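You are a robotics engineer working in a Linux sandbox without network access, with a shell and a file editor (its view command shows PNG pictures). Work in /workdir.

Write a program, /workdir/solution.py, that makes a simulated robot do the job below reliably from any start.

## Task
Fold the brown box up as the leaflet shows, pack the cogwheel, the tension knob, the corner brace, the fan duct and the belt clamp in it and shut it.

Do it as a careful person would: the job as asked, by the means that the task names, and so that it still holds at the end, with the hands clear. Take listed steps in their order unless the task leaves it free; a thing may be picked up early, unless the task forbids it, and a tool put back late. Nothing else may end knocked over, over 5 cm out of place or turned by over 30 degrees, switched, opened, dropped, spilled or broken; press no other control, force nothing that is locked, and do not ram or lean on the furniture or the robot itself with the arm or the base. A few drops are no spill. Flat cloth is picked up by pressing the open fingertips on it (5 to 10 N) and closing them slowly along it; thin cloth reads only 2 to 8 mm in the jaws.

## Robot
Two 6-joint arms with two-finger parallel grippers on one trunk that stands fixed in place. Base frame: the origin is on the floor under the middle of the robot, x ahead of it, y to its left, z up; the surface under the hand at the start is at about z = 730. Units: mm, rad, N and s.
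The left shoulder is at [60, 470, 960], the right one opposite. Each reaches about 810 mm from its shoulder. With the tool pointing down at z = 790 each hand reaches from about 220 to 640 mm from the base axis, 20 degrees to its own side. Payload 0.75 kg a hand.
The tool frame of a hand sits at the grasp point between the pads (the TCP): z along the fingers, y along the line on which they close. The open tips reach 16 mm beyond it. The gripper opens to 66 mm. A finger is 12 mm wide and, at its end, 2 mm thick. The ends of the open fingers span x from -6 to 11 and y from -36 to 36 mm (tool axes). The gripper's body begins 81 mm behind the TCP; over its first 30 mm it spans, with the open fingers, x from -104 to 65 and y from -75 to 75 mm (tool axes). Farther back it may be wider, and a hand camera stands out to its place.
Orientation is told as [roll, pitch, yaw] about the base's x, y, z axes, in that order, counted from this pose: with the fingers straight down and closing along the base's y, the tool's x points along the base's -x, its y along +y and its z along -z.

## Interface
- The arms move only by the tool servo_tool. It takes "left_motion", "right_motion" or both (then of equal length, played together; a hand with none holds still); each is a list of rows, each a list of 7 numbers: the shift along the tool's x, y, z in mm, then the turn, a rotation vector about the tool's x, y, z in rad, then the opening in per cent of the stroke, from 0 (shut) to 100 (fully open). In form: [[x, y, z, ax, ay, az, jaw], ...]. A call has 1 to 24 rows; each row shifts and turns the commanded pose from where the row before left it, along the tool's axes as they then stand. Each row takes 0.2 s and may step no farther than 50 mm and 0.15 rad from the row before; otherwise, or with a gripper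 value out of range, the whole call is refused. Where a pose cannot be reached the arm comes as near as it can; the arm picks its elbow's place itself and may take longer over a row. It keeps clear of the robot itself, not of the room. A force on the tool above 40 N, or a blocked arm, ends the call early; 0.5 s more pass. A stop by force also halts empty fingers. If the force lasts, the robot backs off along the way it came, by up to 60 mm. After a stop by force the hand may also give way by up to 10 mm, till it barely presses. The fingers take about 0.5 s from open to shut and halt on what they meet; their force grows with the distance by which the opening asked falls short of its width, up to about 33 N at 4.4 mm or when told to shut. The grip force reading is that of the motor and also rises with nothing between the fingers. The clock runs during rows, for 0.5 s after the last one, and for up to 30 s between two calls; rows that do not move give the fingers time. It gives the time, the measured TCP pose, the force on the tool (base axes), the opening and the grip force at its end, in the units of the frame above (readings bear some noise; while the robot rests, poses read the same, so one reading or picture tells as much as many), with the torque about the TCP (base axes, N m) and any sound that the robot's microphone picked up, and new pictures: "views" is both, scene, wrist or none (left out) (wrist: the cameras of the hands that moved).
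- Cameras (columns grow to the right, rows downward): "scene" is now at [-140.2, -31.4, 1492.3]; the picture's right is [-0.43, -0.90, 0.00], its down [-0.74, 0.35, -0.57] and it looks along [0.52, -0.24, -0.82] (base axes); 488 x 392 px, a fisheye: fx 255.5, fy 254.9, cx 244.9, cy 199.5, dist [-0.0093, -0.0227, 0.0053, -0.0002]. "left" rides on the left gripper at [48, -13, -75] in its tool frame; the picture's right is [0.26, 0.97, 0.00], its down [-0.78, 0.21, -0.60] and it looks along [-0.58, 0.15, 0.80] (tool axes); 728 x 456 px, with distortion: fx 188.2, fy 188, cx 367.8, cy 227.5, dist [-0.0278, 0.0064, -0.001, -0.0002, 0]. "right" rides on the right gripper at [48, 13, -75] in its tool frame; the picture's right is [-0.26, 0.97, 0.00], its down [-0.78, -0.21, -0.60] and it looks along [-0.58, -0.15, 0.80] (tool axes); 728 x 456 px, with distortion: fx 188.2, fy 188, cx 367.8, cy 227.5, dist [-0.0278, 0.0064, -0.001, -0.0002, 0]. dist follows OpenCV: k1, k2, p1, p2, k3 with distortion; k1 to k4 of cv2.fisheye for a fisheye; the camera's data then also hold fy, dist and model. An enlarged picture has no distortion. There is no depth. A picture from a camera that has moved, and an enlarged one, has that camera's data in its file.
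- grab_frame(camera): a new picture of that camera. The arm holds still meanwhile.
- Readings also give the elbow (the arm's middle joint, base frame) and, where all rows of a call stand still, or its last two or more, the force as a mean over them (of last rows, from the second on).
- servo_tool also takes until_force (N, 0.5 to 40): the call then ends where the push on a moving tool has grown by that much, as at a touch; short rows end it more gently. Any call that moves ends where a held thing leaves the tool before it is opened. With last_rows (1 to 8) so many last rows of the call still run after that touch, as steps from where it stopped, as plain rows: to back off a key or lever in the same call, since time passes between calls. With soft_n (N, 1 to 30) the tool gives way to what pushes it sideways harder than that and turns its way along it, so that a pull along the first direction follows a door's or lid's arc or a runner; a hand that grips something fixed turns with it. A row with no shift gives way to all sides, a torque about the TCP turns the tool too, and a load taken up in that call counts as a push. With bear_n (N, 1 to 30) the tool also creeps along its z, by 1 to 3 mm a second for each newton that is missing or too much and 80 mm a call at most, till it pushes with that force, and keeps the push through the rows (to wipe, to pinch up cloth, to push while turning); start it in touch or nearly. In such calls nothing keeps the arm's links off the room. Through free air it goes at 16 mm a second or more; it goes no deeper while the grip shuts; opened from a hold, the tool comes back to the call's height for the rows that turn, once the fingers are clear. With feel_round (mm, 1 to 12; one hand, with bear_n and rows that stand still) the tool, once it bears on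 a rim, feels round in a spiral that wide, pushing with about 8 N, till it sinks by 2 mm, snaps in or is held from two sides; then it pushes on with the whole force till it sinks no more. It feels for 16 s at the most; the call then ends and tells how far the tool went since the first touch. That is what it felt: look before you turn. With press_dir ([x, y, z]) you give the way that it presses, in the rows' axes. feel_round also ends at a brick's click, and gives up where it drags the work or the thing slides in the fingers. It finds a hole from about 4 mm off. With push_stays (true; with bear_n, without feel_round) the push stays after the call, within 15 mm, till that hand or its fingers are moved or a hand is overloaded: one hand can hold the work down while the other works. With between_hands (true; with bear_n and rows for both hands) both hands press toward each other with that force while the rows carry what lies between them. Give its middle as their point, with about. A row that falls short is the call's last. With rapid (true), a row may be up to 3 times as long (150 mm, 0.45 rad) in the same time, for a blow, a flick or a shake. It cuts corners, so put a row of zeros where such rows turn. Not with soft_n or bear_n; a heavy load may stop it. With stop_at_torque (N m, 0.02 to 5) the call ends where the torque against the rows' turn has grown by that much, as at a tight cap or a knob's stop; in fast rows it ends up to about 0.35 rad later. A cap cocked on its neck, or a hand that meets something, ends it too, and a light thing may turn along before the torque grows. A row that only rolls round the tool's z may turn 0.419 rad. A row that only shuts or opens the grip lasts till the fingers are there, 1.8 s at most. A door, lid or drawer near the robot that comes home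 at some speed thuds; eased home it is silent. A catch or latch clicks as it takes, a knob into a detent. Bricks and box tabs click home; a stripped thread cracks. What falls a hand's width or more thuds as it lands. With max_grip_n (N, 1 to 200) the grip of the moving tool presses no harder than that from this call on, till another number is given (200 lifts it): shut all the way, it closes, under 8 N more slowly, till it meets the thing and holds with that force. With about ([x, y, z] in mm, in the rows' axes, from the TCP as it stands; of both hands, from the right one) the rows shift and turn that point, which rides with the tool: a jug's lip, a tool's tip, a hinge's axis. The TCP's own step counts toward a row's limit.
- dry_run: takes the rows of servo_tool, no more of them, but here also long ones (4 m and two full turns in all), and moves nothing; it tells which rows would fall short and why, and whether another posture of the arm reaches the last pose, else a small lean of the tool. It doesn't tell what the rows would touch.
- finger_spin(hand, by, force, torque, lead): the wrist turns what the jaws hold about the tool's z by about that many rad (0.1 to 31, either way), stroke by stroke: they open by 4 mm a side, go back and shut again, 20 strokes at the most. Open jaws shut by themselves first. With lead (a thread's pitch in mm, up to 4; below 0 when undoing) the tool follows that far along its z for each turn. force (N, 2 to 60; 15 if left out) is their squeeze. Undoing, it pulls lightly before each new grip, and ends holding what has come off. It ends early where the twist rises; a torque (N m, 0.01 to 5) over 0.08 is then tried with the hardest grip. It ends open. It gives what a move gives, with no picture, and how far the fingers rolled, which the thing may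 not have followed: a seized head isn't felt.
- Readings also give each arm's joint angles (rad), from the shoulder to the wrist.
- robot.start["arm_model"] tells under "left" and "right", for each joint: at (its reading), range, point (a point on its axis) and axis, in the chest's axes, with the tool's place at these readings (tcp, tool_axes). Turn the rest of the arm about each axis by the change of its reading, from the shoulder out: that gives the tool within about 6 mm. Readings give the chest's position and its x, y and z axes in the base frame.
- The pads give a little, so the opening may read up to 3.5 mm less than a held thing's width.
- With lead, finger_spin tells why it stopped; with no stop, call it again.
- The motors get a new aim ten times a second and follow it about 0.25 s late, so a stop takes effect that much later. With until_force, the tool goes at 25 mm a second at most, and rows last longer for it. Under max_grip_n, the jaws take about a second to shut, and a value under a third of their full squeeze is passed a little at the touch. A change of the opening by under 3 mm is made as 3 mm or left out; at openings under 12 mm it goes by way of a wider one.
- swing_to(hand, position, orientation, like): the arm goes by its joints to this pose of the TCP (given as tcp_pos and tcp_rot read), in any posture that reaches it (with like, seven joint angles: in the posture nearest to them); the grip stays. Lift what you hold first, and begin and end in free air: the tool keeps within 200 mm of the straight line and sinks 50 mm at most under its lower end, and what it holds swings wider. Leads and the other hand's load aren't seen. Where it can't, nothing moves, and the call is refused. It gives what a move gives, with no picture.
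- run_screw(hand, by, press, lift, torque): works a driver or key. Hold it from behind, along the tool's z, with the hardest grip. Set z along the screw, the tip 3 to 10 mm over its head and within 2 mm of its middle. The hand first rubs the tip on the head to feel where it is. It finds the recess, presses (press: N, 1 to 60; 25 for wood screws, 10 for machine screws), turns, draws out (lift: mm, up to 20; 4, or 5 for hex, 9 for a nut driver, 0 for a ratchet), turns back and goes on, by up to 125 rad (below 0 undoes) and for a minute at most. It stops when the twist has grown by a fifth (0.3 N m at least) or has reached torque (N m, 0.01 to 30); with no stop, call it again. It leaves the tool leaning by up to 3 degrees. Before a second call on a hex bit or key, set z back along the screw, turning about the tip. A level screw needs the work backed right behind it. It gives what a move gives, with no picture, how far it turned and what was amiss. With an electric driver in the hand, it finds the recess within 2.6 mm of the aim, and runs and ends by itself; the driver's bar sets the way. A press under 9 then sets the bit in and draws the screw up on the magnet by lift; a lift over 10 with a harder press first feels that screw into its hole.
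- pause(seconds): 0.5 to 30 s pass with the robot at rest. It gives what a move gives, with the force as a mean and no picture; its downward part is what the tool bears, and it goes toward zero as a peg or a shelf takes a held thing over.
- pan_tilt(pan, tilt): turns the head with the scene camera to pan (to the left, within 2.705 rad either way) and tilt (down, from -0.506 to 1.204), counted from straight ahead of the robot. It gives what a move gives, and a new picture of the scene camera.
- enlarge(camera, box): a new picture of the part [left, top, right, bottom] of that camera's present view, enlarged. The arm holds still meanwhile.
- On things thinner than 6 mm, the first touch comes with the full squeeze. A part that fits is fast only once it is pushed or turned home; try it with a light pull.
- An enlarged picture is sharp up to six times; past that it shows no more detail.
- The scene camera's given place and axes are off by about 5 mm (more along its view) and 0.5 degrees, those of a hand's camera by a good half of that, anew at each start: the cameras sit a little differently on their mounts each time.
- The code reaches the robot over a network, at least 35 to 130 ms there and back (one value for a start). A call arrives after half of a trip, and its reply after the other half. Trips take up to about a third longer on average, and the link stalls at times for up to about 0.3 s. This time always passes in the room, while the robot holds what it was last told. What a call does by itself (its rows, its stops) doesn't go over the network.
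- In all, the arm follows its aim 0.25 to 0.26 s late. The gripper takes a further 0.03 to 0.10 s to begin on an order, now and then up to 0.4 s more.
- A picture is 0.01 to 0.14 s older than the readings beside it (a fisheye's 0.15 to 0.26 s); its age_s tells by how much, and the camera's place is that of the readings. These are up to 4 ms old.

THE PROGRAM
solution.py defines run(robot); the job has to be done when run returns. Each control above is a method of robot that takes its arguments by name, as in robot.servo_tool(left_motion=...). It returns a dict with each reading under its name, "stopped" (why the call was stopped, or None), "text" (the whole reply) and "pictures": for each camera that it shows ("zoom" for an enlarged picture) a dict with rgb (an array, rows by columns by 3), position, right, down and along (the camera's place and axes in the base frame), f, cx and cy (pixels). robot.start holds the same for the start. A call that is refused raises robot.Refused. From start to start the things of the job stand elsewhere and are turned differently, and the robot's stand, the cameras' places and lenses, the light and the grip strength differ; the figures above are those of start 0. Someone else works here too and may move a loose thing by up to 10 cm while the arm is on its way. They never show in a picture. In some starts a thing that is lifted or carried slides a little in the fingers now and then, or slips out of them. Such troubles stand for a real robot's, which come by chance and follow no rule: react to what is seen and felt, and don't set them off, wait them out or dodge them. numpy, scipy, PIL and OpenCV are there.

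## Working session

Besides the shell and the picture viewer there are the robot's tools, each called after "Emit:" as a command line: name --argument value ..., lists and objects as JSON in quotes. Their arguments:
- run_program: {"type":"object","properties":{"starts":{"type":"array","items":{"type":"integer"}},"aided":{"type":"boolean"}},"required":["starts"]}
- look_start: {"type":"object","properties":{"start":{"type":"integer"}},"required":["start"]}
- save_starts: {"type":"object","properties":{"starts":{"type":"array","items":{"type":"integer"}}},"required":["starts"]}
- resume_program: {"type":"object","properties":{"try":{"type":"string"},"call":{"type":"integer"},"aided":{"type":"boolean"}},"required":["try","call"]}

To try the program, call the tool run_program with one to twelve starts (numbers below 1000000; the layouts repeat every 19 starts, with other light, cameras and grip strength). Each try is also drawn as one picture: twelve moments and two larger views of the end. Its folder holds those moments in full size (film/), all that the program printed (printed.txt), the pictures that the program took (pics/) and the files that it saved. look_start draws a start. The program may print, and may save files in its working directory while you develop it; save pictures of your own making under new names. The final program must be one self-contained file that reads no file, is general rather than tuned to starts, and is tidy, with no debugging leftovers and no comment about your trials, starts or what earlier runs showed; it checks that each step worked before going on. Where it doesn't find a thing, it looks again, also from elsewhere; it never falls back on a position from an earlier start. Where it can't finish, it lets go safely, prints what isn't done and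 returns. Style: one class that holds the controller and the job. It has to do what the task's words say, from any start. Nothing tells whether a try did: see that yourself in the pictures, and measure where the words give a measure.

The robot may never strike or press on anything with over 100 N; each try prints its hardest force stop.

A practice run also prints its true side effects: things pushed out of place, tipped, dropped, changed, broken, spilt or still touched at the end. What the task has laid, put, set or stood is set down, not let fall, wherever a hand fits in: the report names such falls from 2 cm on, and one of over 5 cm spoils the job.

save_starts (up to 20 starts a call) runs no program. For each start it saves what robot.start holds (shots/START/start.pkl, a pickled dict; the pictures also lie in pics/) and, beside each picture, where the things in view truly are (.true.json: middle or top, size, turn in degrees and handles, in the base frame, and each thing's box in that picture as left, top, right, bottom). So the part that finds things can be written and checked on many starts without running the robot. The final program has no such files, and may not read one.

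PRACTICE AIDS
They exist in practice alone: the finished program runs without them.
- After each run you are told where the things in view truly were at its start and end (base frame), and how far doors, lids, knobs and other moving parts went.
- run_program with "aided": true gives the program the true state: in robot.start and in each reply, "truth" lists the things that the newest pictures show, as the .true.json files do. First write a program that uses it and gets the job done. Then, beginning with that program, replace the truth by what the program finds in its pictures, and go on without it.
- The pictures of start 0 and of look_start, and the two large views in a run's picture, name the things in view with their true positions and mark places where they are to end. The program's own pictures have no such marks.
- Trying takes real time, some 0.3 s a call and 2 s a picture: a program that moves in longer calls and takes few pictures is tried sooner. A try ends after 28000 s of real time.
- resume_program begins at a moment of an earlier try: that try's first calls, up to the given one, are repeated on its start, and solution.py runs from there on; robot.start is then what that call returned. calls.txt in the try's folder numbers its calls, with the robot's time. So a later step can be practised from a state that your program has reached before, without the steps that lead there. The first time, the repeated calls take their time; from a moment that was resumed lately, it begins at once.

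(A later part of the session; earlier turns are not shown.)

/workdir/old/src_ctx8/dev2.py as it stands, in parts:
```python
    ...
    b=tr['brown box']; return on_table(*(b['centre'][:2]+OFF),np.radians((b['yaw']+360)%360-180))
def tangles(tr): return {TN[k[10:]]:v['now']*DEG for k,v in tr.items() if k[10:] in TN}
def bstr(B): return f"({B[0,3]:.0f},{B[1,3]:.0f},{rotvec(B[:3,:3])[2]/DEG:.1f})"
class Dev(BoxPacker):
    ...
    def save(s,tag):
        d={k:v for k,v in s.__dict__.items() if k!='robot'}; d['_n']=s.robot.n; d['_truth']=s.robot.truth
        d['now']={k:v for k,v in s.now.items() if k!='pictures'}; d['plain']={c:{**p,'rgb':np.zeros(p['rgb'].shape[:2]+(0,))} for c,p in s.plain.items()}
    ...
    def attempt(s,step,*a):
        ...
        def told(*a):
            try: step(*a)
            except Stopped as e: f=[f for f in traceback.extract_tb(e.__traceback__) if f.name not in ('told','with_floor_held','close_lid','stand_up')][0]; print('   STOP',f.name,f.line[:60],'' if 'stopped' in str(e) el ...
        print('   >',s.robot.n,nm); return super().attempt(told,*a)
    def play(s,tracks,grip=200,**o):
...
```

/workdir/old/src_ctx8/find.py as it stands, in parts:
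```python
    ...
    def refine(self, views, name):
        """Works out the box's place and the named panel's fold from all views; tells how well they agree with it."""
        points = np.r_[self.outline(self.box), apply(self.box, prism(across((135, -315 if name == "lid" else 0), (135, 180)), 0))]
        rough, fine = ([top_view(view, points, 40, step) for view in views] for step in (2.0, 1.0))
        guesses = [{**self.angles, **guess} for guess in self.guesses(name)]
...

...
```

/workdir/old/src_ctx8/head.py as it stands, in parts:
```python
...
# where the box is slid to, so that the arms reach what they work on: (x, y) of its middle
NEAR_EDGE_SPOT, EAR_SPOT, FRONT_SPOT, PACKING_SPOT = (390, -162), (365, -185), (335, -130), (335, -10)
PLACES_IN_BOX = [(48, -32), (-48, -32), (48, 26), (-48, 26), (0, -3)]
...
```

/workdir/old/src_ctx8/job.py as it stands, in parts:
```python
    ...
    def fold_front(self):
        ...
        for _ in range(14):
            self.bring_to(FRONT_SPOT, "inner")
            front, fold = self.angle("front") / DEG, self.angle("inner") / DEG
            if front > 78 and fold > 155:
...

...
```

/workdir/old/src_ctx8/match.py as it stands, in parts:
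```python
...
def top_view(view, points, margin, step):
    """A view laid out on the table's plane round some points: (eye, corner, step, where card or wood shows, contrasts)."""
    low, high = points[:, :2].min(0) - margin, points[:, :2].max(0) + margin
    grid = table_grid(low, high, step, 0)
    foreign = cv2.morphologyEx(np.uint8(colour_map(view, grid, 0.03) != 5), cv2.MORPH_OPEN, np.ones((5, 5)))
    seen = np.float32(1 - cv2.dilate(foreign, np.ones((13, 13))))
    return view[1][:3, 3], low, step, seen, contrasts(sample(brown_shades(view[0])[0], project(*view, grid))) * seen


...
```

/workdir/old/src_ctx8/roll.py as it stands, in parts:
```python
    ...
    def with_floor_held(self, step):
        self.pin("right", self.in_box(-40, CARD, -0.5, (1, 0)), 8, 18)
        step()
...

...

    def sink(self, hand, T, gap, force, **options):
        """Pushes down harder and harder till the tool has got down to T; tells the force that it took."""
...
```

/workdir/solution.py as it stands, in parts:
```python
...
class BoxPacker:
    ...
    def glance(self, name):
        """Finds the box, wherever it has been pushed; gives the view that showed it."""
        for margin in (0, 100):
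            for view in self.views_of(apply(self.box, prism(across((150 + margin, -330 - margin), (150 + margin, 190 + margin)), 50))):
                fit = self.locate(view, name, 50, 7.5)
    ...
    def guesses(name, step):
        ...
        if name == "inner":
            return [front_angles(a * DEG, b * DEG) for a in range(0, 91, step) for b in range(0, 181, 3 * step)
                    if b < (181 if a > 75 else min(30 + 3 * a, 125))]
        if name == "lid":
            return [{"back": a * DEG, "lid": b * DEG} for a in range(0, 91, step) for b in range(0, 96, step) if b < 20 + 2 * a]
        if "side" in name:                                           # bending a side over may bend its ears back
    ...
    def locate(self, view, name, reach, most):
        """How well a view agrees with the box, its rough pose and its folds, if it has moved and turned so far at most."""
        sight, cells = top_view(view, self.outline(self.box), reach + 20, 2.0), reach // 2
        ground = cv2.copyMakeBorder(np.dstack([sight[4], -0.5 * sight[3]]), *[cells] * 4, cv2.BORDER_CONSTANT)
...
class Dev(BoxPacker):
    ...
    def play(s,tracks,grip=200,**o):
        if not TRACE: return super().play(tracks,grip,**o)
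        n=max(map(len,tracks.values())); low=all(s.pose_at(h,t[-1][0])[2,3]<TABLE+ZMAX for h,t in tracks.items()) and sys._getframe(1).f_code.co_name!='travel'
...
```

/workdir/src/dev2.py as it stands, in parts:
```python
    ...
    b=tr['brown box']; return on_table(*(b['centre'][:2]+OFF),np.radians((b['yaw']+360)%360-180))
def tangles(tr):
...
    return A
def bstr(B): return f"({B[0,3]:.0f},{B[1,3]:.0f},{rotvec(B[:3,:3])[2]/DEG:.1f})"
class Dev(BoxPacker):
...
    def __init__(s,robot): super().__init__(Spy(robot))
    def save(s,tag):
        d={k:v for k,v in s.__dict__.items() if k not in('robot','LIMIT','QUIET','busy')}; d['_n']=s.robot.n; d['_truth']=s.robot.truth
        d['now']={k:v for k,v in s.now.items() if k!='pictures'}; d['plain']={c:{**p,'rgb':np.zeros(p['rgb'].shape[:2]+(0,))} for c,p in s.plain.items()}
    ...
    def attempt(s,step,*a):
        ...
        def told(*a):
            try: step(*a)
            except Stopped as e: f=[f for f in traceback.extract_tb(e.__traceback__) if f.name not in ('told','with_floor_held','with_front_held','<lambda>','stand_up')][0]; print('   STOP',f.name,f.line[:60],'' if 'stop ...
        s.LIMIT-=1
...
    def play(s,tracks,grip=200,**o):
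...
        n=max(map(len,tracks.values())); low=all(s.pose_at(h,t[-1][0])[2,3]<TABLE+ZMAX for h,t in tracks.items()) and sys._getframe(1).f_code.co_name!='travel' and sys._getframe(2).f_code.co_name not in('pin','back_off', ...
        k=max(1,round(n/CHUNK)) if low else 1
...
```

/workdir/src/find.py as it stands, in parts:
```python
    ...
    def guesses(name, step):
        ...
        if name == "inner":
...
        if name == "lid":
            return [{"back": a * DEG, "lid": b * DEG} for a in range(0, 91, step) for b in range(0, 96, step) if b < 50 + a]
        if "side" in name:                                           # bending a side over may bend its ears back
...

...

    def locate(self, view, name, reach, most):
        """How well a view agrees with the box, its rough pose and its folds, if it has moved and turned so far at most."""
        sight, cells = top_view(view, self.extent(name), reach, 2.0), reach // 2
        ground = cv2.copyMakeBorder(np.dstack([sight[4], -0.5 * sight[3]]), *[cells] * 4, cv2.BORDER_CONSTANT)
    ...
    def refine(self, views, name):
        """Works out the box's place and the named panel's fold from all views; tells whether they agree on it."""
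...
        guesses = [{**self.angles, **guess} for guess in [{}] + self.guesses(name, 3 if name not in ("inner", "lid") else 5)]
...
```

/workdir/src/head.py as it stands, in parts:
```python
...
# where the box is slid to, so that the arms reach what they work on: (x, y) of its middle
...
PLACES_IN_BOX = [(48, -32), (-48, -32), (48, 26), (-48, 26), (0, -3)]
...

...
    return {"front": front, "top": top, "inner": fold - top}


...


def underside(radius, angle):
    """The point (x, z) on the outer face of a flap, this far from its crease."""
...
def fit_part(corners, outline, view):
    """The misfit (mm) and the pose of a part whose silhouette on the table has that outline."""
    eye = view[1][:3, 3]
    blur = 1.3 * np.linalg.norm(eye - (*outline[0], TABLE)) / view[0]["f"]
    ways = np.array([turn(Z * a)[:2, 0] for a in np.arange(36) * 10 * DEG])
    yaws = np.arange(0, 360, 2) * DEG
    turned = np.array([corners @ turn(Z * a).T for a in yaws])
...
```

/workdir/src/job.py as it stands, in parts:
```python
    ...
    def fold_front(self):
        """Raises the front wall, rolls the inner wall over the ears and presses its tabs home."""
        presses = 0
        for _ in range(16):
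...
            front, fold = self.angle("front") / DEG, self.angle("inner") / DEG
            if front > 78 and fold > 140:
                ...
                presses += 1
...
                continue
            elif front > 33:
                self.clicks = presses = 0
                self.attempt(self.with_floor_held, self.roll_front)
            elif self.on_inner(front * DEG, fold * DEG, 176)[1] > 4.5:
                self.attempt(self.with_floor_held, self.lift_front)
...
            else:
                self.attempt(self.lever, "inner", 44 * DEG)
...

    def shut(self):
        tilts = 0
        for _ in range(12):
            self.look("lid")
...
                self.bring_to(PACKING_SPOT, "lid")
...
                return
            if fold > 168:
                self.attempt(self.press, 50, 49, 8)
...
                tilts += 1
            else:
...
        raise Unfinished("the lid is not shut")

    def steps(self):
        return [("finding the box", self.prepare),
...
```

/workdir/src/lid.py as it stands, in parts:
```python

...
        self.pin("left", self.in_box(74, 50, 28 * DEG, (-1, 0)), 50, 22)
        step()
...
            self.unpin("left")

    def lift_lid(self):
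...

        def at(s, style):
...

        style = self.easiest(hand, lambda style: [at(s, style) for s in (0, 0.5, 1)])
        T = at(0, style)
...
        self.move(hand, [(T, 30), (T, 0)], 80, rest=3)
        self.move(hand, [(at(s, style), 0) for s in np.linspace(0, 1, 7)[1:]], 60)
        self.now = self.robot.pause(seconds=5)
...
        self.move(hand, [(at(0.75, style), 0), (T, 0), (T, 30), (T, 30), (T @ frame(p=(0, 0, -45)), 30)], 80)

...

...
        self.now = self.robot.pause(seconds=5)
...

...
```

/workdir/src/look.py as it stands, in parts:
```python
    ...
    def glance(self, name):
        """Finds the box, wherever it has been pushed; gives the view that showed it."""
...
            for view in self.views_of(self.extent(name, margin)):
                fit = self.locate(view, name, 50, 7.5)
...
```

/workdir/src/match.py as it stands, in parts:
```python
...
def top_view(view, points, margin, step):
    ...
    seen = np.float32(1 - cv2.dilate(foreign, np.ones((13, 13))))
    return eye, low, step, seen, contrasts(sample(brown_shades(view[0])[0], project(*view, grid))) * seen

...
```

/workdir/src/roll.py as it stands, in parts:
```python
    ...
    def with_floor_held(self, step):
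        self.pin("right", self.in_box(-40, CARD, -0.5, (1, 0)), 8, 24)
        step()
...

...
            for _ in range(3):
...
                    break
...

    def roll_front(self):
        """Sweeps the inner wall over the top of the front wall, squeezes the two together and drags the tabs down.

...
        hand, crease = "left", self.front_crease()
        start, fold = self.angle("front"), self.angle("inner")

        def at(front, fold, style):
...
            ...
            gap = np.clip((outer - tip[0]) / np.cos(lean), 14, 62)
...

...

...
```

Emit:
resume_program --try "063_start24" --call 370 --aided true

```text
start 24: the program ran to its end; ended at 1028 s after 33 calls; force stops 0; side effects: none; picture: runs/064_start24/film.png
truly, at the start (base frame, mm): brown box middle [335.0, -94.0, 731.0], turned 172.0 degrees; cogwheel middle [511.0, 274.0, 738.0], turned -123.0 degrees; brown box inside top [335.0, -95.0, 733.0], turned 172.0 degrees; tension knob middle [527.0, 43.0, 738.0], turned 127.0 degrees; corner brace middle [401.0, 141.0, 739.0], turned -25.0 degrees; fan duct middle [302.0, 245.0, 738.0], turned 179.0 degrees; belt clamp middle [587.0, 135.0, 738.0], turned -148.0 degrees; bed arm middle [482.0, 424.0, 744.0], turned -88.0 degrees; bed spacer middle [390.0, 375.0, 738.0], turned -90.0 degrees; bed spacer middle [390.0, 425.0, 738.0], turned -90.0 degrees; bed spacer middle [390.0, 475.0, 738.0], turned -90.0 degrees; top bearing middle [325.0, 360.0, 735.0], turned -90.0 degrees; bed plate middle [315.0, 445.0, 734.0], turned -94.0 degrees; lift leaflet middle [689.0, 540.0, 863.0], turned -90.0 degrees; hand knob middle [265.0, 360.0, 739.0], turned -90.0 degrees; brown box right side middle [227.0, -77.0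, 731.0], turned to -0.0 degrees (shut 90.0, open 0.0)
truly, at the end (base frame, mm): brown box middle [333.0, -135.0, 732.0], turned -180.0 degrees; cogwheel middle [511.0, 274.0, 738.0], turned -123.0 degrees; brown box inside top [333.0, -136.0, 733.0], turned -180.0 degrees; tension knob middle [527.0, 43.0, 738.0], turned 127.0 degrees; corner brace middle [401.0, 141.0, 739.0], turned -25.0 degrees; fan duct middle [302.0, 245.0, 738.0], turned 179.0 degrees; belt clamp middle [587.0, 135.0, 738.0], turned -148.0 degrees; top bearing middle [325.0, 360.0, 735.0], turned -90.0 degrees; bed spacer middle [390.0, 375.0, 738.0], turned -90.0 degrees; bed spacer middle [390.0, 425.0, 738.0], turned -90.0 degrees; bed plate middle [315.0, 445.0, 734.0], turned -94.0 degrees; hand knob middle [265.0, 360.0, 739.0], turned -90.0 degrees; brown box lid flap middle [333.0, -432.0, 732.0], turned to 0.0 degrees (shut 90.0, open 0.0); bed spacer middle [390.0, 475.0, 738.0], turned -90.0 degrees; brown box lid middle [333.0, -338.0, 732.0], turned to -0.0 degrees (shut 90.0, open 0.0); brown box right lid wing middle [234.0, -341.0, 732.0], turned to 0.1 degrees (shut 90.0, open 0.0)
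truly, parts that move: brown box right side turns from 90 (shut) to 0 (open) degrees: -0 at the start, -0 to 142.8 on the way, 85.4 at the end; brown box lid flap turns from 90 (shut) to 0 (open) degrees: 0 at the start, 0 to 0 on the way, 0 at the end; brown box lid turns from 90 (shut) to 0 (open) degrees: -0 at the start, -0.4 to 0.2 on the way, -0 at the end; brown box left lid wing turns from 90 (shut) to 0 (open) degrees: 0 at the start, 0 to 0.1 on the way, 0.1 at the end; brown box front wall turns from 90 (shut) to 0 (open) degrees: -0 at the start, -0.1 to 92.5 on the way, 52.5 at the end; brown box wall top turns from 90 (shut) to 0 (open) degrees: -0 at the start, -0 to 59 on the way, 32.4 at the end; brown box left side turns from 90 (shut) to 0 (open) degrees: 0 at the start, 0 to 141.7 on the way, 84.7 at the end; brown box back wall turns from 90 (shut) to 0 (open) degrees: -0 at the start, -1.2 to 0.1 on the way, 0 at the end
```

Emit:
resume_program --try "063_start19" --call 757 --aided true

```text
start 19: the program ran to its end; ended at 1870 s after 24 calls; force stops 0; side effects: none; picture: runs/065_start19/film.png
truly, at the start (base frame, mm): brown box middle [358.0, -155.0, 731.0], turned 151.0 degrees; cogwheel middle [254.0, 258.0, 738.0], turned 2.0 degrees; brown box inside top [357.0, -156.0, 733.0], turned 151.0 degrees; tension knob middle [465.0, 136.0, 738.0], turned -57.0 degrees; corner brace middle [232.0, 28.0, 739.0], turned 146.0 degrees; fan duct middle [393.0, 99.0, 738.0], turned 47.0 degrees; belt clamp middle [322.0, 87.0, 738.0], turned 38.0 degrees; brown box front wall middle [409.0, -64.0, 731.0], turned to -0.0 degrees (shut 90.0, open 0.0); brown box right side middle [263.0, -101.0, 731.0],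 turned to -0.0 degrees (shut 90.0, open 0.0); brown box right front ear middle [316.0, -8.0, 731.0], turned to -0.0 degrees (shut 90.0, open 0.0); brown box wall top middle [422.0, -41.0, 731.0], turned to -0.0 degrees (shut 90.0, open 0.0); brown box inner wall middle [434.0, -19.0, 731.0], turned to -0.0 degrees (shut 90.0, open 0.0); bed spacer middle [340.0, 325.0, 738.0], turned -90.0 degrees; brown box back wall middle [307.0, -246.0, 731.0], turned to -0.0 degrees (shut 90.0, open 0.0); top bearing middle [275.0, 310.0, 735.0], turned -90.0 degrees; brown box left side middle [453.0, -208.0, 731.0], turned to 0.0 degrees (shut 90.0, open 0.0)
truly, at the end (base frame, mm): brown box middle [347.0, 5.0, 731.0], turned 179.0 degrees; cogwheel middle [395.0, -30.0, 741.0], turned 138.0 degrees; brown box inside top [347.0, 3.0, 733.0], turned 179.0 degrees; tension knob middle [297.0, -26.0, 741.0], turned -11.0 degrees; corner brace middle [300.0, 30.0, 742.0], turned -179.0 degrees; fan duct middle [347.0, 1.0, 741.0], turned 89.0 degrees; belt clamp middle [395.0, 29.0, 741.0], turned -180.0 degrees; bed spacer middle [340.0, 375.0, 738.0], turned -90.0 degrees; bed spacer middle [340.0, 425.0, 738.0], turned -90.0 degrees; bed spacer middle [340.0, 325.0, 738.0], turned -90.0 degrees; bed plate middle [265.0, 395.0, 734.0], turned -94.0 degrees; top bearing middle [275.0, 310.0, 735.0], turned -90.0 degrees; bed arm middle [432.0, 374.0, 744.0], turned -88.0 degrees; hand knob middle [215.0, 310.0, 739.0], turned -90.0 degrees; lift base middle [360.0, 560.0, 755.0], turned -90.0 degrees; brown box lid flap middle [346.0, -81.0, 917.0], turned to 91.0 degrees (shut 90.0, open 0.0)
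truly, parts that move: brown box front wall turns from 90 (shut) to 0 (open) degrees: -0 at the start, -0.1 to 92.8 on the way, 89.4 at the end; brown box right side turns from 90 (shut) to 0 (open) degrees: -0 at the start, -0 to 146.4 on the way, 89.8 at the end; brown box right front ear turns from 90 (shut) to 0 (open) degrees: -0 at the start, -24 to 148.3 on the way, 89.6 at the end; brown box wall top turns from 90 (shut) to 0 (open) degrees: -0 at the start, -0 to 97.5 on the way, 93.9 at the end; brown box inner wall turns from 90 (shut) to 0 (open) degrees: -0 at the start, -0 to 109 on the way, 85.2 at the end; brown box back wall turns from 90 (shut) to 0 (open) degrees: -0 at the start, -0.8 to 90.1 on the way, 90.1 at the end; brown box left side turns from 90 (shut) to 0 (open) degrees: 0 at the start, 0 to 139.7 on the way, 90.4 at the end; brown box left lid wing turns from 90 (shut) to 0 (open) degrees: 0 at the start, 0 to 154.5 on the way, 92.2 at the end
```

Emit:
resume_program --try "063_start23" --call 788 --aided true

```text
start 23: the program ran to its end; ended at 1900 s after 24 calls; force stops 4, the hardest at 45 N; side effects: none; picture: runs/066_start23/film.png
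truly, at the start (base frame, mm): brown box middle [350.0, -141.0, 731.0], turned 165.0 degrees; cogwheel middle [459.0, 105.0, 738.0], turned 20.0 degrees; brown box inside top [350.0, -142.0, 733.0], turned 165.0 degrees; tension knob middle [385.0, 124.0, 738.0], turned 110.0 degrees; corner brace middle [350.0, 237.0, 739.0], turned -96.0 degrees; fan duct middle [529.0, 185.0, 738.0], turned -88.0 degrees; belt clamp middle [307.0, 127.0, 738.0], turned -105.0 degrees; brown box front wall middle [377.0, -40.0, 731.0], turned to -0.0 degrees (shut 90.0, open 0.0); brown box right side middle [245.0, -113.0, 731.0], turned to -0.0 degrees (shut 90.0, open 0.0); brown box wall top middle [384.0, -15.0, 731.0], turned to -0.0 degrees (shut 90.0, open 0.0); bed spacer middle [390.0, 325.0, 738.0], turned -90.0 degrees; brown box right front ear middle [272.0, -10.0, 731.0], turned to -0.0 degrees (shut 90.0, open 0.0); brown box inner wall middle [390.0, 10.0, 731.0], turned to -0.0 degrees (shut 90.0, open 0.0); brown box left side middle [456.0, -169.0, 731.0], turned to 0.0 degrees (shut 90.0, open 0.0); top bearing middle [325.0, 310.0, 735.0], turned -90.0 degrees; brown box back wall middle [324.0, -242.0, 731.0], turned to -0.0 degrees (shut 90.0, open 0.0)
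truly, at the end (base frame, mm): brown box middle [337.0, -7.0, 731.0], turned 178.0 degrees; cogwheel middle [286.0, -31.0, 741.0], turned 4.0 degrees; brown box inside top [337.0, -8.0, 733.0], turned 178.0 degrees; tension knob middle [387.0, 23.0, 741.0], turned 146.0 degrees; corner brace middle [387.0, -30.0, 742.0], turned -1.0 degrees; fan duct middle [339.0, 0.0, 741.0], turned -91.0 degrees; belt clamp middle [290.0, 25.0, 741.0], turned -1.0 degrees; brown box lid flap middle [330.0, -239.0, 847.0], turned to 89.7 degrees (shut 90.0, open 0.0); bed plate middle [315.0, 395.0, 734.0], turned -94.0 degrees; bed spacer middle [390.0, 375.0, 738.0], turned -90.0 degrees; bed spacer middle [390.0, 425.0, 738.0], turned -90.0 degrees; bed spacer middle [390.0, 325.0, 738.0], turned -90.0 degrees; top bearing middle [325.0, 310.0, 735.0], turned -90.0 degrees; hand knob middle [265.0, 310.0, 739.0], turned -90.0 degrees; brown box lid middle [332.0, -192.0, 784.0], turned to 34.7 degrees (shut 90.0, open 0.0); brown box left lid wing middle [413.0, -186.0, 799.0], turned to 93.0 degrees (shut 90.0, open 0.0)
truly, parts that move: brown box front wall turns from 90 (shut) to 0 (open) degrees: -0 at the start, -0.1 to 91.1 on the way, 89.4 at the end; brown box right side turns from 90 (shut) to 0 (open) degrees: -0 at the start, -0 to 142.6 on the way, 89.6 at the end; brown box wall top turns from 90 (shut) to 0 (open) degrees: -0 at the start, -0 to 97.3 on the way, 93.7 at the end; brown box right front ear turns from 90 (shut) to 0 (open) degrees: -0 at the start, -13.6 to 146.2 on the way, 89.6 at the end; brown box inner wall turns from 90 (shut) to 0 (open) degrees: -0 at the start, -0.1 to 109.3 on the way, 85.4 at the end; brown box left side turns from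 90 (shut) to 0 (open) degrees: 0 at the start, 0 to 143.2 on the way, 90.3 at the end; brown box back wall turns from 90 (shut) to 0 (open) degrees: -0 at the start, -1.2 to 0.4 on the way, 0 at the end; brown box lid flap turns from 90 (shut) to 0 (open) degrees: 0 at the start, 0 to 157.7 on the way, 89.7 at the end
```

```bash
cd /workdir; ./lg 064; ./lg 065; ./lg 066
```

```text
##### 064_start24  > 370 with_floor_held roll_front
374r -39,13 w7 F-4,6 (332,-133,0.0) 52,17,38,85,84
375r -40,6 w7 F2,11 (333,-132,0.0) 52,17,38,85,84
376r -40,6 w7 F4,18  52,17,38,85,84
379l 134,59|123,67 w14 F7,6 (333,-133,0.0) 52,17,38,85,84
380l 114,66|99,74 w18 F11,1  59,17,38,85,84
381l 93,65|62,76 w32 F16,2  82,19,42,85,84
382l 93,60|54,68 w39 F15,2  84,24,52,85,84
383l 93,51|50,52 w42 F18,3  84,32,70,85,84
384l 96,40|50,40 w45 F-6,7  87,36,85,85,84
385l 95,26|52,26 w43 F15,6  88,36,104,85,85
386l 85,18|55,19 w30 F-16,8  89,40,110,85,86
387l 91,9|60,8 w31 F-9,7  89,44,114,85,86
388l 81,5|73,5 w8 F-15,12 (333,-129,0.0) 91,56,123,85,88
389l 81,5|73,5 w8 F-13,13  91,58,121,85,88
390l 81,5|73,5 w8 F7,26  91,59,121,85,88
391l 82,5|73,5 w8 F-6,27  91,59,121,85,88
392l 82,5|73,5 w8 F-6,27  91,59,120,85,88
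393l 82,5|73,4 w9 F14,24  91,59,120,85,88
394l 90,5|67,5 w23 F-1,16  90,54,118,85,88
395l 86,17|62,18 w24 F-16,-6 (333,-130,0.0) 89,46,113,85,88
396l 88,70|64,70 w24 F1,-6  52,32,70,85,85
397r -41,6 w7 F-2,-5  52,32,70,85,85
398r -42,72 w7 F0,-7  52,32,70,85,85
##### 065_start19  > 757 close_lid
760l 75,58 w50 F-0,4 (344,-14,0.0) 0,-0,91,92,89
761l 75,48 w49 F-8,18 (345,-13,0.0) 0,-0,91,92,89
764r -279,21|-281,21 w2 F1,4 (344,-12,1.0) 0,0,89,92,89
765r -256,98|-257,98 w2 F-9,0  0,10,91,92,89
766r -201,159|-202,160 w2 F-14,0  0,14,91,92,89
768r -225,133|-252,146 w30 F-1,-6 (343,-11,1.0) 0,-2,91,92,89
770r -261,18 w50 F-10,4 (345,-3,1.0) 0,-64,93,92,89
771r -220,82 w50 F-1,-5 (345,-4,1.0) 0,-28,91,92,89
772r -178,125 w50 F-1,-7  0,-14,91,92,89
773r -112,150 w50 F-7,1  0,8,91,92,89
774r -48,143 w50 F-9,2  0,30,91,92,89
775r -3,107 w50 F-9,5  0,53,91,92,89
776r 13,67 w50 F-18,16  0,78,119,92,89
777l 68,121 w50 F2,-7 (346,-7,0.0) 90,84,94,92,89
778r 5,127 w50 F-2,-6 (346,4,-1.0) 90,61,91,92,89
##### 066_start23  > 788 close_lid
791l 74,59 w50 F-2,4 (338,-9,-1.0) 0,-0,94,93,86
792l 76,48 w50 F-7,19  0,-0,94,93,86
795r -276,20|-278,20 w2 F-1,6 (337,-9,-1.0) 0,-0,91,93,86
796r -253,98|-255,98 w2 F-10,-0  0,10,91,93,86
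797r -198,159|-199,161 w2 F-14,0 (338,-9,-1.0) 0,30,88,93,86
799r -222,134|-249,147 w30 F-1,-8 (338,-8,-1.0) 0,11,90,93,86
801r -246,16 w50 F-11,7 (337,-7,-1.0) 0,20,90,93,86
802r -210,78 w50 F-1,-8  0,26,90,93,86
803r -169,121 w50 F-1,-8  0,44,90,93,86
804r -104,150 w50 F-8,1  0,76,90,93,86 !! 805 (right hand):  40 N
805r -55,166 w50 F2,4 (339,-5,-1.0) 0,85,90,93,86 STOP sweep_lid self.move(hand, arc, 45, rest=2)
806r -77,217 w56 F-0,-7 (338,-7,-2.0) 0,85,90,93,86
807l 95,106 w56 F-2,-6  0,85,90,93,86
```

```bash
cd /workdir
python3 - <<'E'
s=open('src/head.py').read()
s=s.replace('''NEAR_EDGE_SPOT, EAR_SPOT, FRONT_SPOT, PACKING_SPOT = (390, -162), (365, -185), (335, -130), (335, -10)''','''NEAR_EDGE_SPOT, EAR_SPOT, INNER_SPOT, FRONT_SPOT, PACKING_SPOT = (390, -162), (365, -185), (335, -130), (335, -100), (335, -10)''')
a=s.index('def front_angles'); b=s.index('def underside')
s=s[:a]+'''def front_angles(front, fold, top=None):
    """The three creases of the front; unless told, the first crease takes the most of a fold over the wall's top."""
    top = np.interp(fold / DEG, (0, 40, 125), (0, 12, 90)) * DEG if top is None else top
    return {"front": front, "top": top, "inner": fold - top}


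def on_lid(back, lid, y, clear=0.0):
    """(y, z) in the box of a point of the lid, or that far outside it."""
    return apply(panel_frames({"back": back, "lid": lid})["lid"], (0, y, -clear))[1:]


'''+s[b:]
open('src/head.py','w').write(s)

s=open('src/find.py').read()
s=s.replace('''            return [front_angles(a * DEG, b * DEG) for a in range(0, 91, step) for b in range(0, 181, 3 * step)
                    if b < (181 if a > 75 else min(30 + 3 * a, 125))]''','''            return [front_angles(a * DEG, b * DEG, top) for a in range(0, 91, step) for b in range(0, 181, 3 * step)
                    for top in (None, 0.3 * b * DEG)[:1 + (b > 40)] if b < (181 if a > 75 else min(30 + 3 * a, 125))]''')
s=s.replace("for b in range(0, 96, step) if b < 20 + 2 * a]","for b in range(0, 96, step) if b < 50 + a]")
s=s.replace("top_view(view, self.outline(self.box), reach + 20, 2.0), reach // 2","top_view(view, self.extent(name), reach, 2.0), reach // 2")
s=s.replace('''        points = np.r_[self.outline(self.box), apply(self.box, prism(across((135, -315 if name == "lid" else 0), (135, 180)), 0))]
        rough, fine = ([top_view(view, points, 40, step) for view in views] for step in (2.0, 1.0))''','''        rough, fine = ([top_view(view, self.extent(name), 20, step) for view in views] for step in (2.0, 1.0))''')
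s=s.replace('''    def locate(self''','''    def extent(self, name, margin=0):
        """The corners of the space that the box may take up while the named panel is folded."""
        corners = prism(across((135 + margin, -315 - margin), (135 + margin, 180 + margin)), 50)
        return apply(self.box, corners + prism(across((85, -210), (85, -20)), 200) * (name == "lid"))

    def locate(self''')
open('src/find.py','w').write(s)

s=open('src/match.py').read()
s=s.replace('''    low, high = points[:, :2].min(0) - margin, points[:, :2].max(0) + margin
''','''    eye = view[1][:3, 3]
    spots = np.r_[points[:, :2], eye[:2] + (points[:, :2] - eye[:2]) * np.minimum((eye[2] - TABLE) / np.maximum(eye[2] - points[:, 2:], 1), 1.35)]
    low, high = spots.min(0) - margin, spots.max(0) + margin
''').replace("    return view[1][:3, 3], low,","    return eye, low,")
open('src/match.py','w').write(s)

s=open('src/look.py').read()
s=s.replace("for margin in (0, 100):","for margin in (15, 115):").replace("apply(self.box, prism(across((150 + margin, -330 - margin), (150 + margin, 190 + margin)), 50))","self.extent(name, margin)")
open('src/look.py','w').write(s)

s=open('src/roll.py').read()
a=s.index('    def sink(self')
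s=s[:a]+'''    def follow(self, hand, waypoints, speed=30):
        """Goes through [(pose, gap, push), ...] against a resistance, aiming the farther ahead the more the tool trails."""
        ahead = np.zeros(3)
        for T, gap, push in waypoints:
            for _ in range(3):
                self.move(hand, [(frame(p=ahead) @ T, gap, push)], speed, rest=1)
                missing = apply(T - self.pose(hand), Z * TIP)
                ahead = np.clip(ahead + 0.7 * missing, -12, 12)
                if np.linalg.norm(missing) < 3:
                    break
        return ahead

    def roll_front(self):
        """Sweeps the inner wall over the top of the front wall, squeezes the two together and drags the tabs down.

        The fingertip first bears near the double crease, so that the crease that is farther from it folds too."""
        hand, crease = "left", self.front_crease()
        start, fold = self.angle("front"), self.angle("inner")

        def at(front, fold, style):
            y = np.interp(fold / DEG, (105, 154), (148, 170))
            tip = self.on_inner(front, fold, y) + (2 * max(np.cos(fold), 0), 0)
            outer = self.on_inner(front, 0, 126.6)[0] + np.interp(fold / DEG, (120, 150), (9, 4))
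            lean = np.interp(front + fold, np.radians((90, 180)), (-35 * DEG, 0))
            gap = np.clip((outer - tip[0]) / np.cos(lean), 14, 62)
            push = -220 / (y - 128) * (np.sin(fold) * Z + max(np.cos(fold), 0) * crease[:3, 0])
            return self.astride(crease, tip + gap * vec(np.cos(lean), np.sin(lean)), lean, gap, style), gap, push

        def pinched(z, style):
            return self.astride(crease, (1.5, z), 0, 10, style)

        rise = [(a, fold) for a in np.linspace(start, np.pi / 2, 4)]
        over = [(np.pi / 2, b) for b in np.linspace(fold, 154 * DEG, 9)[1:]]
        style = self.easiest(hand, lambda style: [at(*a, style)[0] for a in rise[::3] + over[1::3]] + [pinched(3, style)],
                             tilts=(0, 10, -10, 20, -20))
        first, gap, _ = at(start - 16 * DEG, fold, style)
        self.travel(hand, frame(p=15 * crease[:3, 0] + 45 * Z) @ first, gap)
        self.move(hand, [(first, gap)], 80)
        self.move(hand, [at(*a, style)[:2] for a in rise], 40)
        ahead = frame(p=self.follow(hand, [at(*a, style) for a in over]) * (0, 0, 1))
        for z in (12, 9, 6):
            self.move(hand, [(ahead @ pinched(z, style), 0, -6 * Z)], 25, rest=4)
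            if self.now[hand + "_width"] < 11:
                break
        for grip in (20, 14, 10, 7):
            self.move(hand, [(pinched(3, style), 0, -22 * Z)], 40, rest=2, grip=grip)
        self.move(hand, [(pinched(3, style), 24, -10 * Z)], 20, rest=2)
        self.move(hand, [(pinched(3, style), 24), (pinched(70, style), 24)], 80)
'''
s=s.replace("(1, 0)), 8, 18)","(1, 0)), 8, 24)")
open('src/roll.py','w').write(s)

open('src/lid.py','w').write('''
    def with_front_held(self, step):
        """The left fingertips hold the box by its front wall, where they also lead the flap in."""
        self.pin("left", self.in_box(74, 50, 28 * DEG, (-1, 0)), 50, 22)
        step()
        if self.push["left"].any():
            self.unpin("left")

    def lift_lid(self):
        """Raises the lid by its flap till the creases keep it off the table."""
        hand, flap = "right", self.angle("flap")

        def at(s, style):
            return (self.panel("flap", back=45 * DEG * s, lid=20 * DEG * s, flap=flap + (72 * DEG - flap) * s)
                    @ tool_pose(vec(0, -298, CARD / 2), Y, Z, style))

        style = self.easiest(hand, lambda style: [at(s, style) for s in (0, 0.5, 1)])
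        T = at(0, style)
        self.travel(hand, T @ frame(p=(0, 0, -50)), 30)
        self.move(hand, [(T, 30), (T, 0)], 80, rest=3)
        self.move(hand, [(at(s, style), 0) for s in np.linspace(0, 1, 7)[1:]], 60)
        self.now = self.robot.pause(seconds=5)
        T = at(0.45, style)
        self.move(hand, [(at(0.75, style), 0), (T, 0), (T, 30), (T, 30), (T @ frame(p=(0, 0, -45)), 30)], 80)

    def behind_lid(self, tips):
        """Waypoints for the right fingertips, wide apart and pointing at the box from behind, at these (y, z)."""
        return [(self.in_box(y, z, -40 * DEG, (1, 0)), 50) for y, z in tips]

    def tilt_lid(self, most):
        """Gets the fingers under the end of the lid and pushes it up till it stays half raised."""
        back, lid = self.angle("back"), self.angle("lid")
        end, under = on_lid(back, lid, -279), on_lid(back, lid, -255, 45)
        under[1] = max(under[1], 10)
        start = np.arctan2(end[1], -81.5 - end[0])
        arc = [(-81.5 - r * np.cos(a), r * np.sin(a)) for a, r in zip(np.linspace(start, most, 7), np.linspace(172, 140, 7))]
        self.travel("right", *self.behind_lid([(end[0] - 50, end[1] + 60)])[0])
        self.move("right", self.behind_lid([(end[0] - 50, under[1]), under]), 100)
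        self.move("right", self.behind_lid(arc), 50, rest=1)
        self.now = self.robot.pause(seconds=5)
        self.move("right", self.behind_lid([arc[4], arc[2], (end[0] - 50, arc[1][1]), (end[0] - 50, 170)]), 100)

    def close_lid(self):
        """Pushes the back wall up from low down, strokes the lid over and presses it shut."""
        behind = min(on_lid(self.angle("back"), self.angle("lid"), -279)[0], -127) - 55
        rising = [(-150, 10), (-134, 31), (-119, 47), (-100, 56), (-86, 60)]
        over = [on_lid(90 * DEG, a * DEG, y, clear) for a, y, clear in (
            (12, -202, 8), (28, -202, 7), (45, -202, 6), (60, -212, 5), (72, -226, 4), (82, -238, 4))]
        self.travel("right", *self.behind_lid([(behind, 160)])[0])
        self.move("right", self.behind_lid([(behind, 10)]), 100)
        self.move("right", self.behind_lid(rising), 45)
        self.move("right", self.behind_lid([rising[-1]]), rest=10)
        self.move("right", self.behind_lid(over), 45, rest=2)
        self.unpin("left")
        (T, gap), = self.behind_lid([on_lid(90 * DEG, 91 * DEG, -243, 2)])
        self.follow("right", [(T, gap, -4 * Z)])
        self.now = self.robot.pause(seconds=5)
        self.unpin("right")
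''')

s=open('src/job.py').read()
s=s.replace('''            self.bring_to(FRONT_SPOT, "inner")
''','''            spot = FRONT_SPOT if self.angle("front") > 33 * DEG else INNER_SPOT
            self.bring_to(spot, "inner")
''')
s=s.replace('''            elif front > 33:
''','''            elif front > 33 and spot == INNER_SPOT:
                continue
            elif front > 33:
''')
s=s.replace('''                self.attempt(self.with_floor_held, self.lift_front)
''','''                self.attempt(self.with_floor_held, self.lift_front)
                self.angles["front"] = 50 * DEG
''')
s=s.replace("        presses = 0\n        for _ in range(14)","        presses = 0\n        for _ in range(16)")
a=s.index('    def shut(self)'); b=s.index('    def steps')
s=s[:a]+'''    def shut(self):
        tilts = 0
        for _ in range(12):
            self.look("lid")
            if self.angle("back") + self.angle("lid") < 120 * DEG and self.away_from(on_table(*PACKING_SPOT)) > 22:
                self.bring_to(PACKING_SPOT, "lid")
            fold, height = (self.angle("back") + self.angle("lid")) / DEG, on_lid(self.angle("back"), self.angle("lid"), -279)[1]
            if fold > 175:
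                return
            if fold > 168:
                self.attempt(self.press, 50, 49, 8)
            elif fold > 90 or height > 128:
                self.attempt(self.with_front_held, self.close_lid)
            elif height > 50:
                self.attempt(self.with_front_held, lambda: self.tilt_lid(min(86 + 5 * tilts, 100) * DEG))
                tilts += 1
            else:
                self.attempt(self.with_front_held, self.lift_lid)
        raise Unfinished("the lid is not shut")

'''+s[b:]
open('src/job.py','w').write(s)

s=open('src/dev2.py').read()
s=s.replace('''def tangles(tr): return {TN[k[10:]]:v['now']*DEG for k,v in tr.items() if k[10:] in TN}''','''def tangles(tr):
    A={TN[k[10:]]:v['now']*DEG for k,v in tr.items() if k[10:] in TN}
    if 'lid' in A and 'brown box' in tr and tr['brown box lid']['centre'][2]>740:
        c=apply(np.linalg.inv(tbox(tr)),np.array(tr['brown box lid']['centre'])+(*OFF,0)); l=A['lid']
        A['back']=np.arctan2(c[2]-1.5,-c[1]-81.5)-np.arctan2(76*np.sin(l),45.5+76*np.cos(l))
    return A''')
s=s.replace("'with_floor_held','close_lid','stand_up')","'with_floor_held','with_front_held','<lambda>','stand_up')")
open('src/dev2.py','w').write(s)
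E
cat > src/x27.py <<'E'
def run(robot):
    global TRACE,CHUNK,ZMAX
    t=robot.start['clock']
    if t<1200:
        d=Dev.load(robot,'063_start24','338'); d.angles['front']=50*DEG
        TRACE=('front','top','inner'); CHUNK=12; ZMAX=100; d.QUIET=('shift','press','carry'); d.LIMIT=4; d.go(6,6)
    else:
        d=Dev.load(robot,*(('063_start19','757') if abs(t-1810.2)<abs(t-1846.4) else ('063_start23','788'))); TRACE=('back','lid','flap'); CHUNK=10
        d.QUIET=(); d.LIMIT=5; d.go(11,11)
    TRACE=False; d.park(); robot.grab_frame(camera='scene')
E
python3 - <<'E'
s=open('/workdir/src/dev2.py').read()
s=s.replace("        if not TRACE: return super().play(tracks,grip,**o)","        if not TRACE or not s.busy: return super().play(tracks,grip,**o)")
s=s.replace("        print('   >',s.robot.n,nm); return super().attempt(told,*a)","""        s.LIMIT-=1
        if s.LIMIT<0: raise Unfinished('limit')
        print('   >',s.robot.n,nm); s.busy=step.__name__ not in s.QUIET; r=super().attempt(told,*a); s.busy=False; return r""")
s=s.replace("class Dev(BoxPacker):\n","class Dev(BoxPacker):\n    busy=False; QUIET=(); LIMIT=999\n")
s=s.replace("and sys._getframe(1).f_code.co_name!='travel'","and sys._getframe(1).f_code.co_name!='travel' and sys._getframe(2).f_code.co_name not in('pin','back_off','park')")
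s=s.replace("if k!='robot'}","if k not in('robot','LIMIT','QUIET','busy')}")
open('/workdir/src/dev2.py','w').write(s)
E
cat > d14.py <<'E'
from d3 import *
for f in ('063_start19/p0778','063_start19/p0793','063_start23/p0809','061_start1/p0741','063_start24/p0338','063_start24/p0369','063_start24/p0398'):
    r,n=f.split('/p'); fs=sorted(glob.glob(f'runs/{r}/p0*_[SW]_*.pkl')); n=int(n); a=[x for x in fs if '_S_' in x and int(x.split('/p')[1][:4])<=n][-1]
    V=[shot(a)]; 
    for x in fs[fs.index(a)+1:]:
        if '_S_' in x: break
        V.append(shot(x))
    p=packer(V[0]); nm=V[0]['name']; t=time.time(); q,p.box,p.angles=p.locate(V[0]['view'],nm,50,7.5); e0=[round(p.angles[k]/DEG) for k in KS[nm]]; p.refine([v['view'] for v in V],nm)
    print(f,len(V),e0,[round(p.angles[k]/DEG) for k in KS[nm]],[round(V[-1]['tang'][k]/DEG) for k in KS[nm]],np.array([q]+p.agreements)*100,bstr(np.linalg.inv(V[-1]['tbox'])@p.box),round(time.time()-t))
E
python3 d14.py; ./mk2.sh 1500 x27.py
```

```text
063_start19/p0778 2 [60, 30] [60, 29] [88, 46] [82.5 61.4 79. ] (-0.3,1.3,-0.9) 4
063_start19/p0793 2 [57, 30] [58, 29] [88, 45] [89.8 59.6 84.5] (1.1,1.8,-0.2) 4
063_start23/p0809 2 [25, 2] [9, 30] [0, 34] [78.9 85.4 90.7] (-0.2,0.2,-0.0) 4
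061_start1/p0741 2 [86, 89] [88, 88] [0, 88] [110.9 116.9  83.4] (1.4,0.5,-0.3) 4
063_start24/p0338 3 [86, 48, 132] [42, 9, 24] [48, 3, 20] [105.   81.3  82.8  75.7] (1.7,-0.9,0.9) 5
063_start24/p0369 3 [88, 45, 135] [55, 14, 34] [52, 17, 38] [100.9  81.9  95.   69.8] (2.4,1.1,0.6) 5
063_start24/p0398 3 [58, 23, 82] [54, 32, 73] [52, 32, 70] [101.3  92.9  84.7  75.2] (1.9,0.1,0.6) 5
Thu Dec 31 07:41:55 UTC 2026
```

```bash
cd /workdir; ls; wc -l src/*.py; cat src/x27.py; cat mk2.sh; cat lg
```

```text
R.pkl
__pycache__
a1.py
a10.py
a11.py
a12.py
a13.py
a2.py
a3.py
a4.py
a5.py
a6.py
a7.py
a8.py
a9.py
b1.py
c1.py
c2.py
c3.py
c4.py
calfit.pkl
d1.py
d10.py
d11.py
d12.py
d13.py
d14.py
d2.py
d3.py
d4.py
d5.py
d6.py
d7.py
d8.py
d9.py
lay.py
lg
mk.sh
mk2.sh
mock0.py
mock1.py
old
pics
plot.py
pr
runs
sheet.py
shots
solution.py
src
start0
t2.py
tools.py
v
vw.py
    53 src/base.py
   203 src/ctl.py
    67 src/dev.py
   104 src/dev2.py
    28 src/e1.py
    40 src/e2.py
    69 src/find.py
    53 src/fit0.py
   151 src/fold.py
   333 src/head.py
   117 src/job.py
    20 src/lev.py
    58 src/lid.py
    51 src/look.py
    85 src/match.py
   172 src/parts.py
   116 src/roll.py
   189 src/see.py
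    33 src/vis.py
    19 src/x1.py
     9 src/x10.py
     5 src/x11.py
     9 src/x12.py
     8 src/x13.py
    35 src/x14.py
    17 src/x15.py
    12 src/x16.py
    33 src/x17.py
     5 src/x18.py
    14 src/x19.py
    21 src/x2.py
     8 src/x20.py
     3 src/x21.py
     4 src/x22.py
     7 src/x23.py
     4 src/x24.py
     2 src/x25.py
    11 src/x26.py
    10 src/x27.py
    23 src/x3.py
    21 src/x4.py
    18 src/x5.py
    28 src/x6.py
    17 src/x7.py
     7 src/x8.py
     8 src/x9.py
    33 src/y1.py
  2333 total
def run(robot):
    global TRACE,CHUNK,ZMAX
    t=robot.start['clock']
    if t<1200:
        d=Dev.load(robot,'063_start24','338'); d.angles['front']=50*DEG
        TRACE=('front','top','inner'); CHUNK=12; ZMAX=100; d.QUIET=('shift','press','carry'); d.LIMIT=4; d.go(6,6)
    else:
        d=Dev.load(robot,*(('063_start19','757') if abs(t-1810.2)<abs(t-1846.4) else ('063_start23','788'))); TRACE=('back','lid','flap'); CHUNK=10
        d.QUIET=(); d.LIMIT=5; d.go(11,11)
    TRACE=False; d.park(); robot.grab_frame(camera='scene')
#!/bin/bash
# usage: mk2.sh SECONDS xN.py
./mk.sh $1 head.py match.py ctl.py see.py look.py find.py parts.py fold.py roll.py lid.py job.py dev2.py $2
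#!/usr/bin/env python3
# usage: lg RUN [from_step [to_step]] : compact log
import sys,glob,re,os
for d in sorted(glob.glob(f'/workdir/runs/{sys.argv[1]}*')):
    a=int(sys.argv[2]) if len(sys.argv)>2 else 0; b=int(sys.argv[3]) if len(sys.argv)>3 else 99
    f=d+'/log.txt' if os.path.exists(d+'/log.txt') else d+'/printed.txt'; k=a; out=''
    for l in open(f):
        l=l.rstrip(); m=re.match(r'== (\d+)',l)
        if m: k=int(m[1])
        if a<=k<=b:
            l=re.sub(r'^\d+ t\d+ [a-z ]+[+-]? ','',l) ; l=re.sub(r'(servo_tool )?stopped in row \d+ | \(the readings.*|the force on the tool passed its limit at| stopped in row.*from','',l)
            out+=('\n' if m or l.startswith('     ') else ' ')+l.strip()
    print('#####',os.path.basename(d),out)
```

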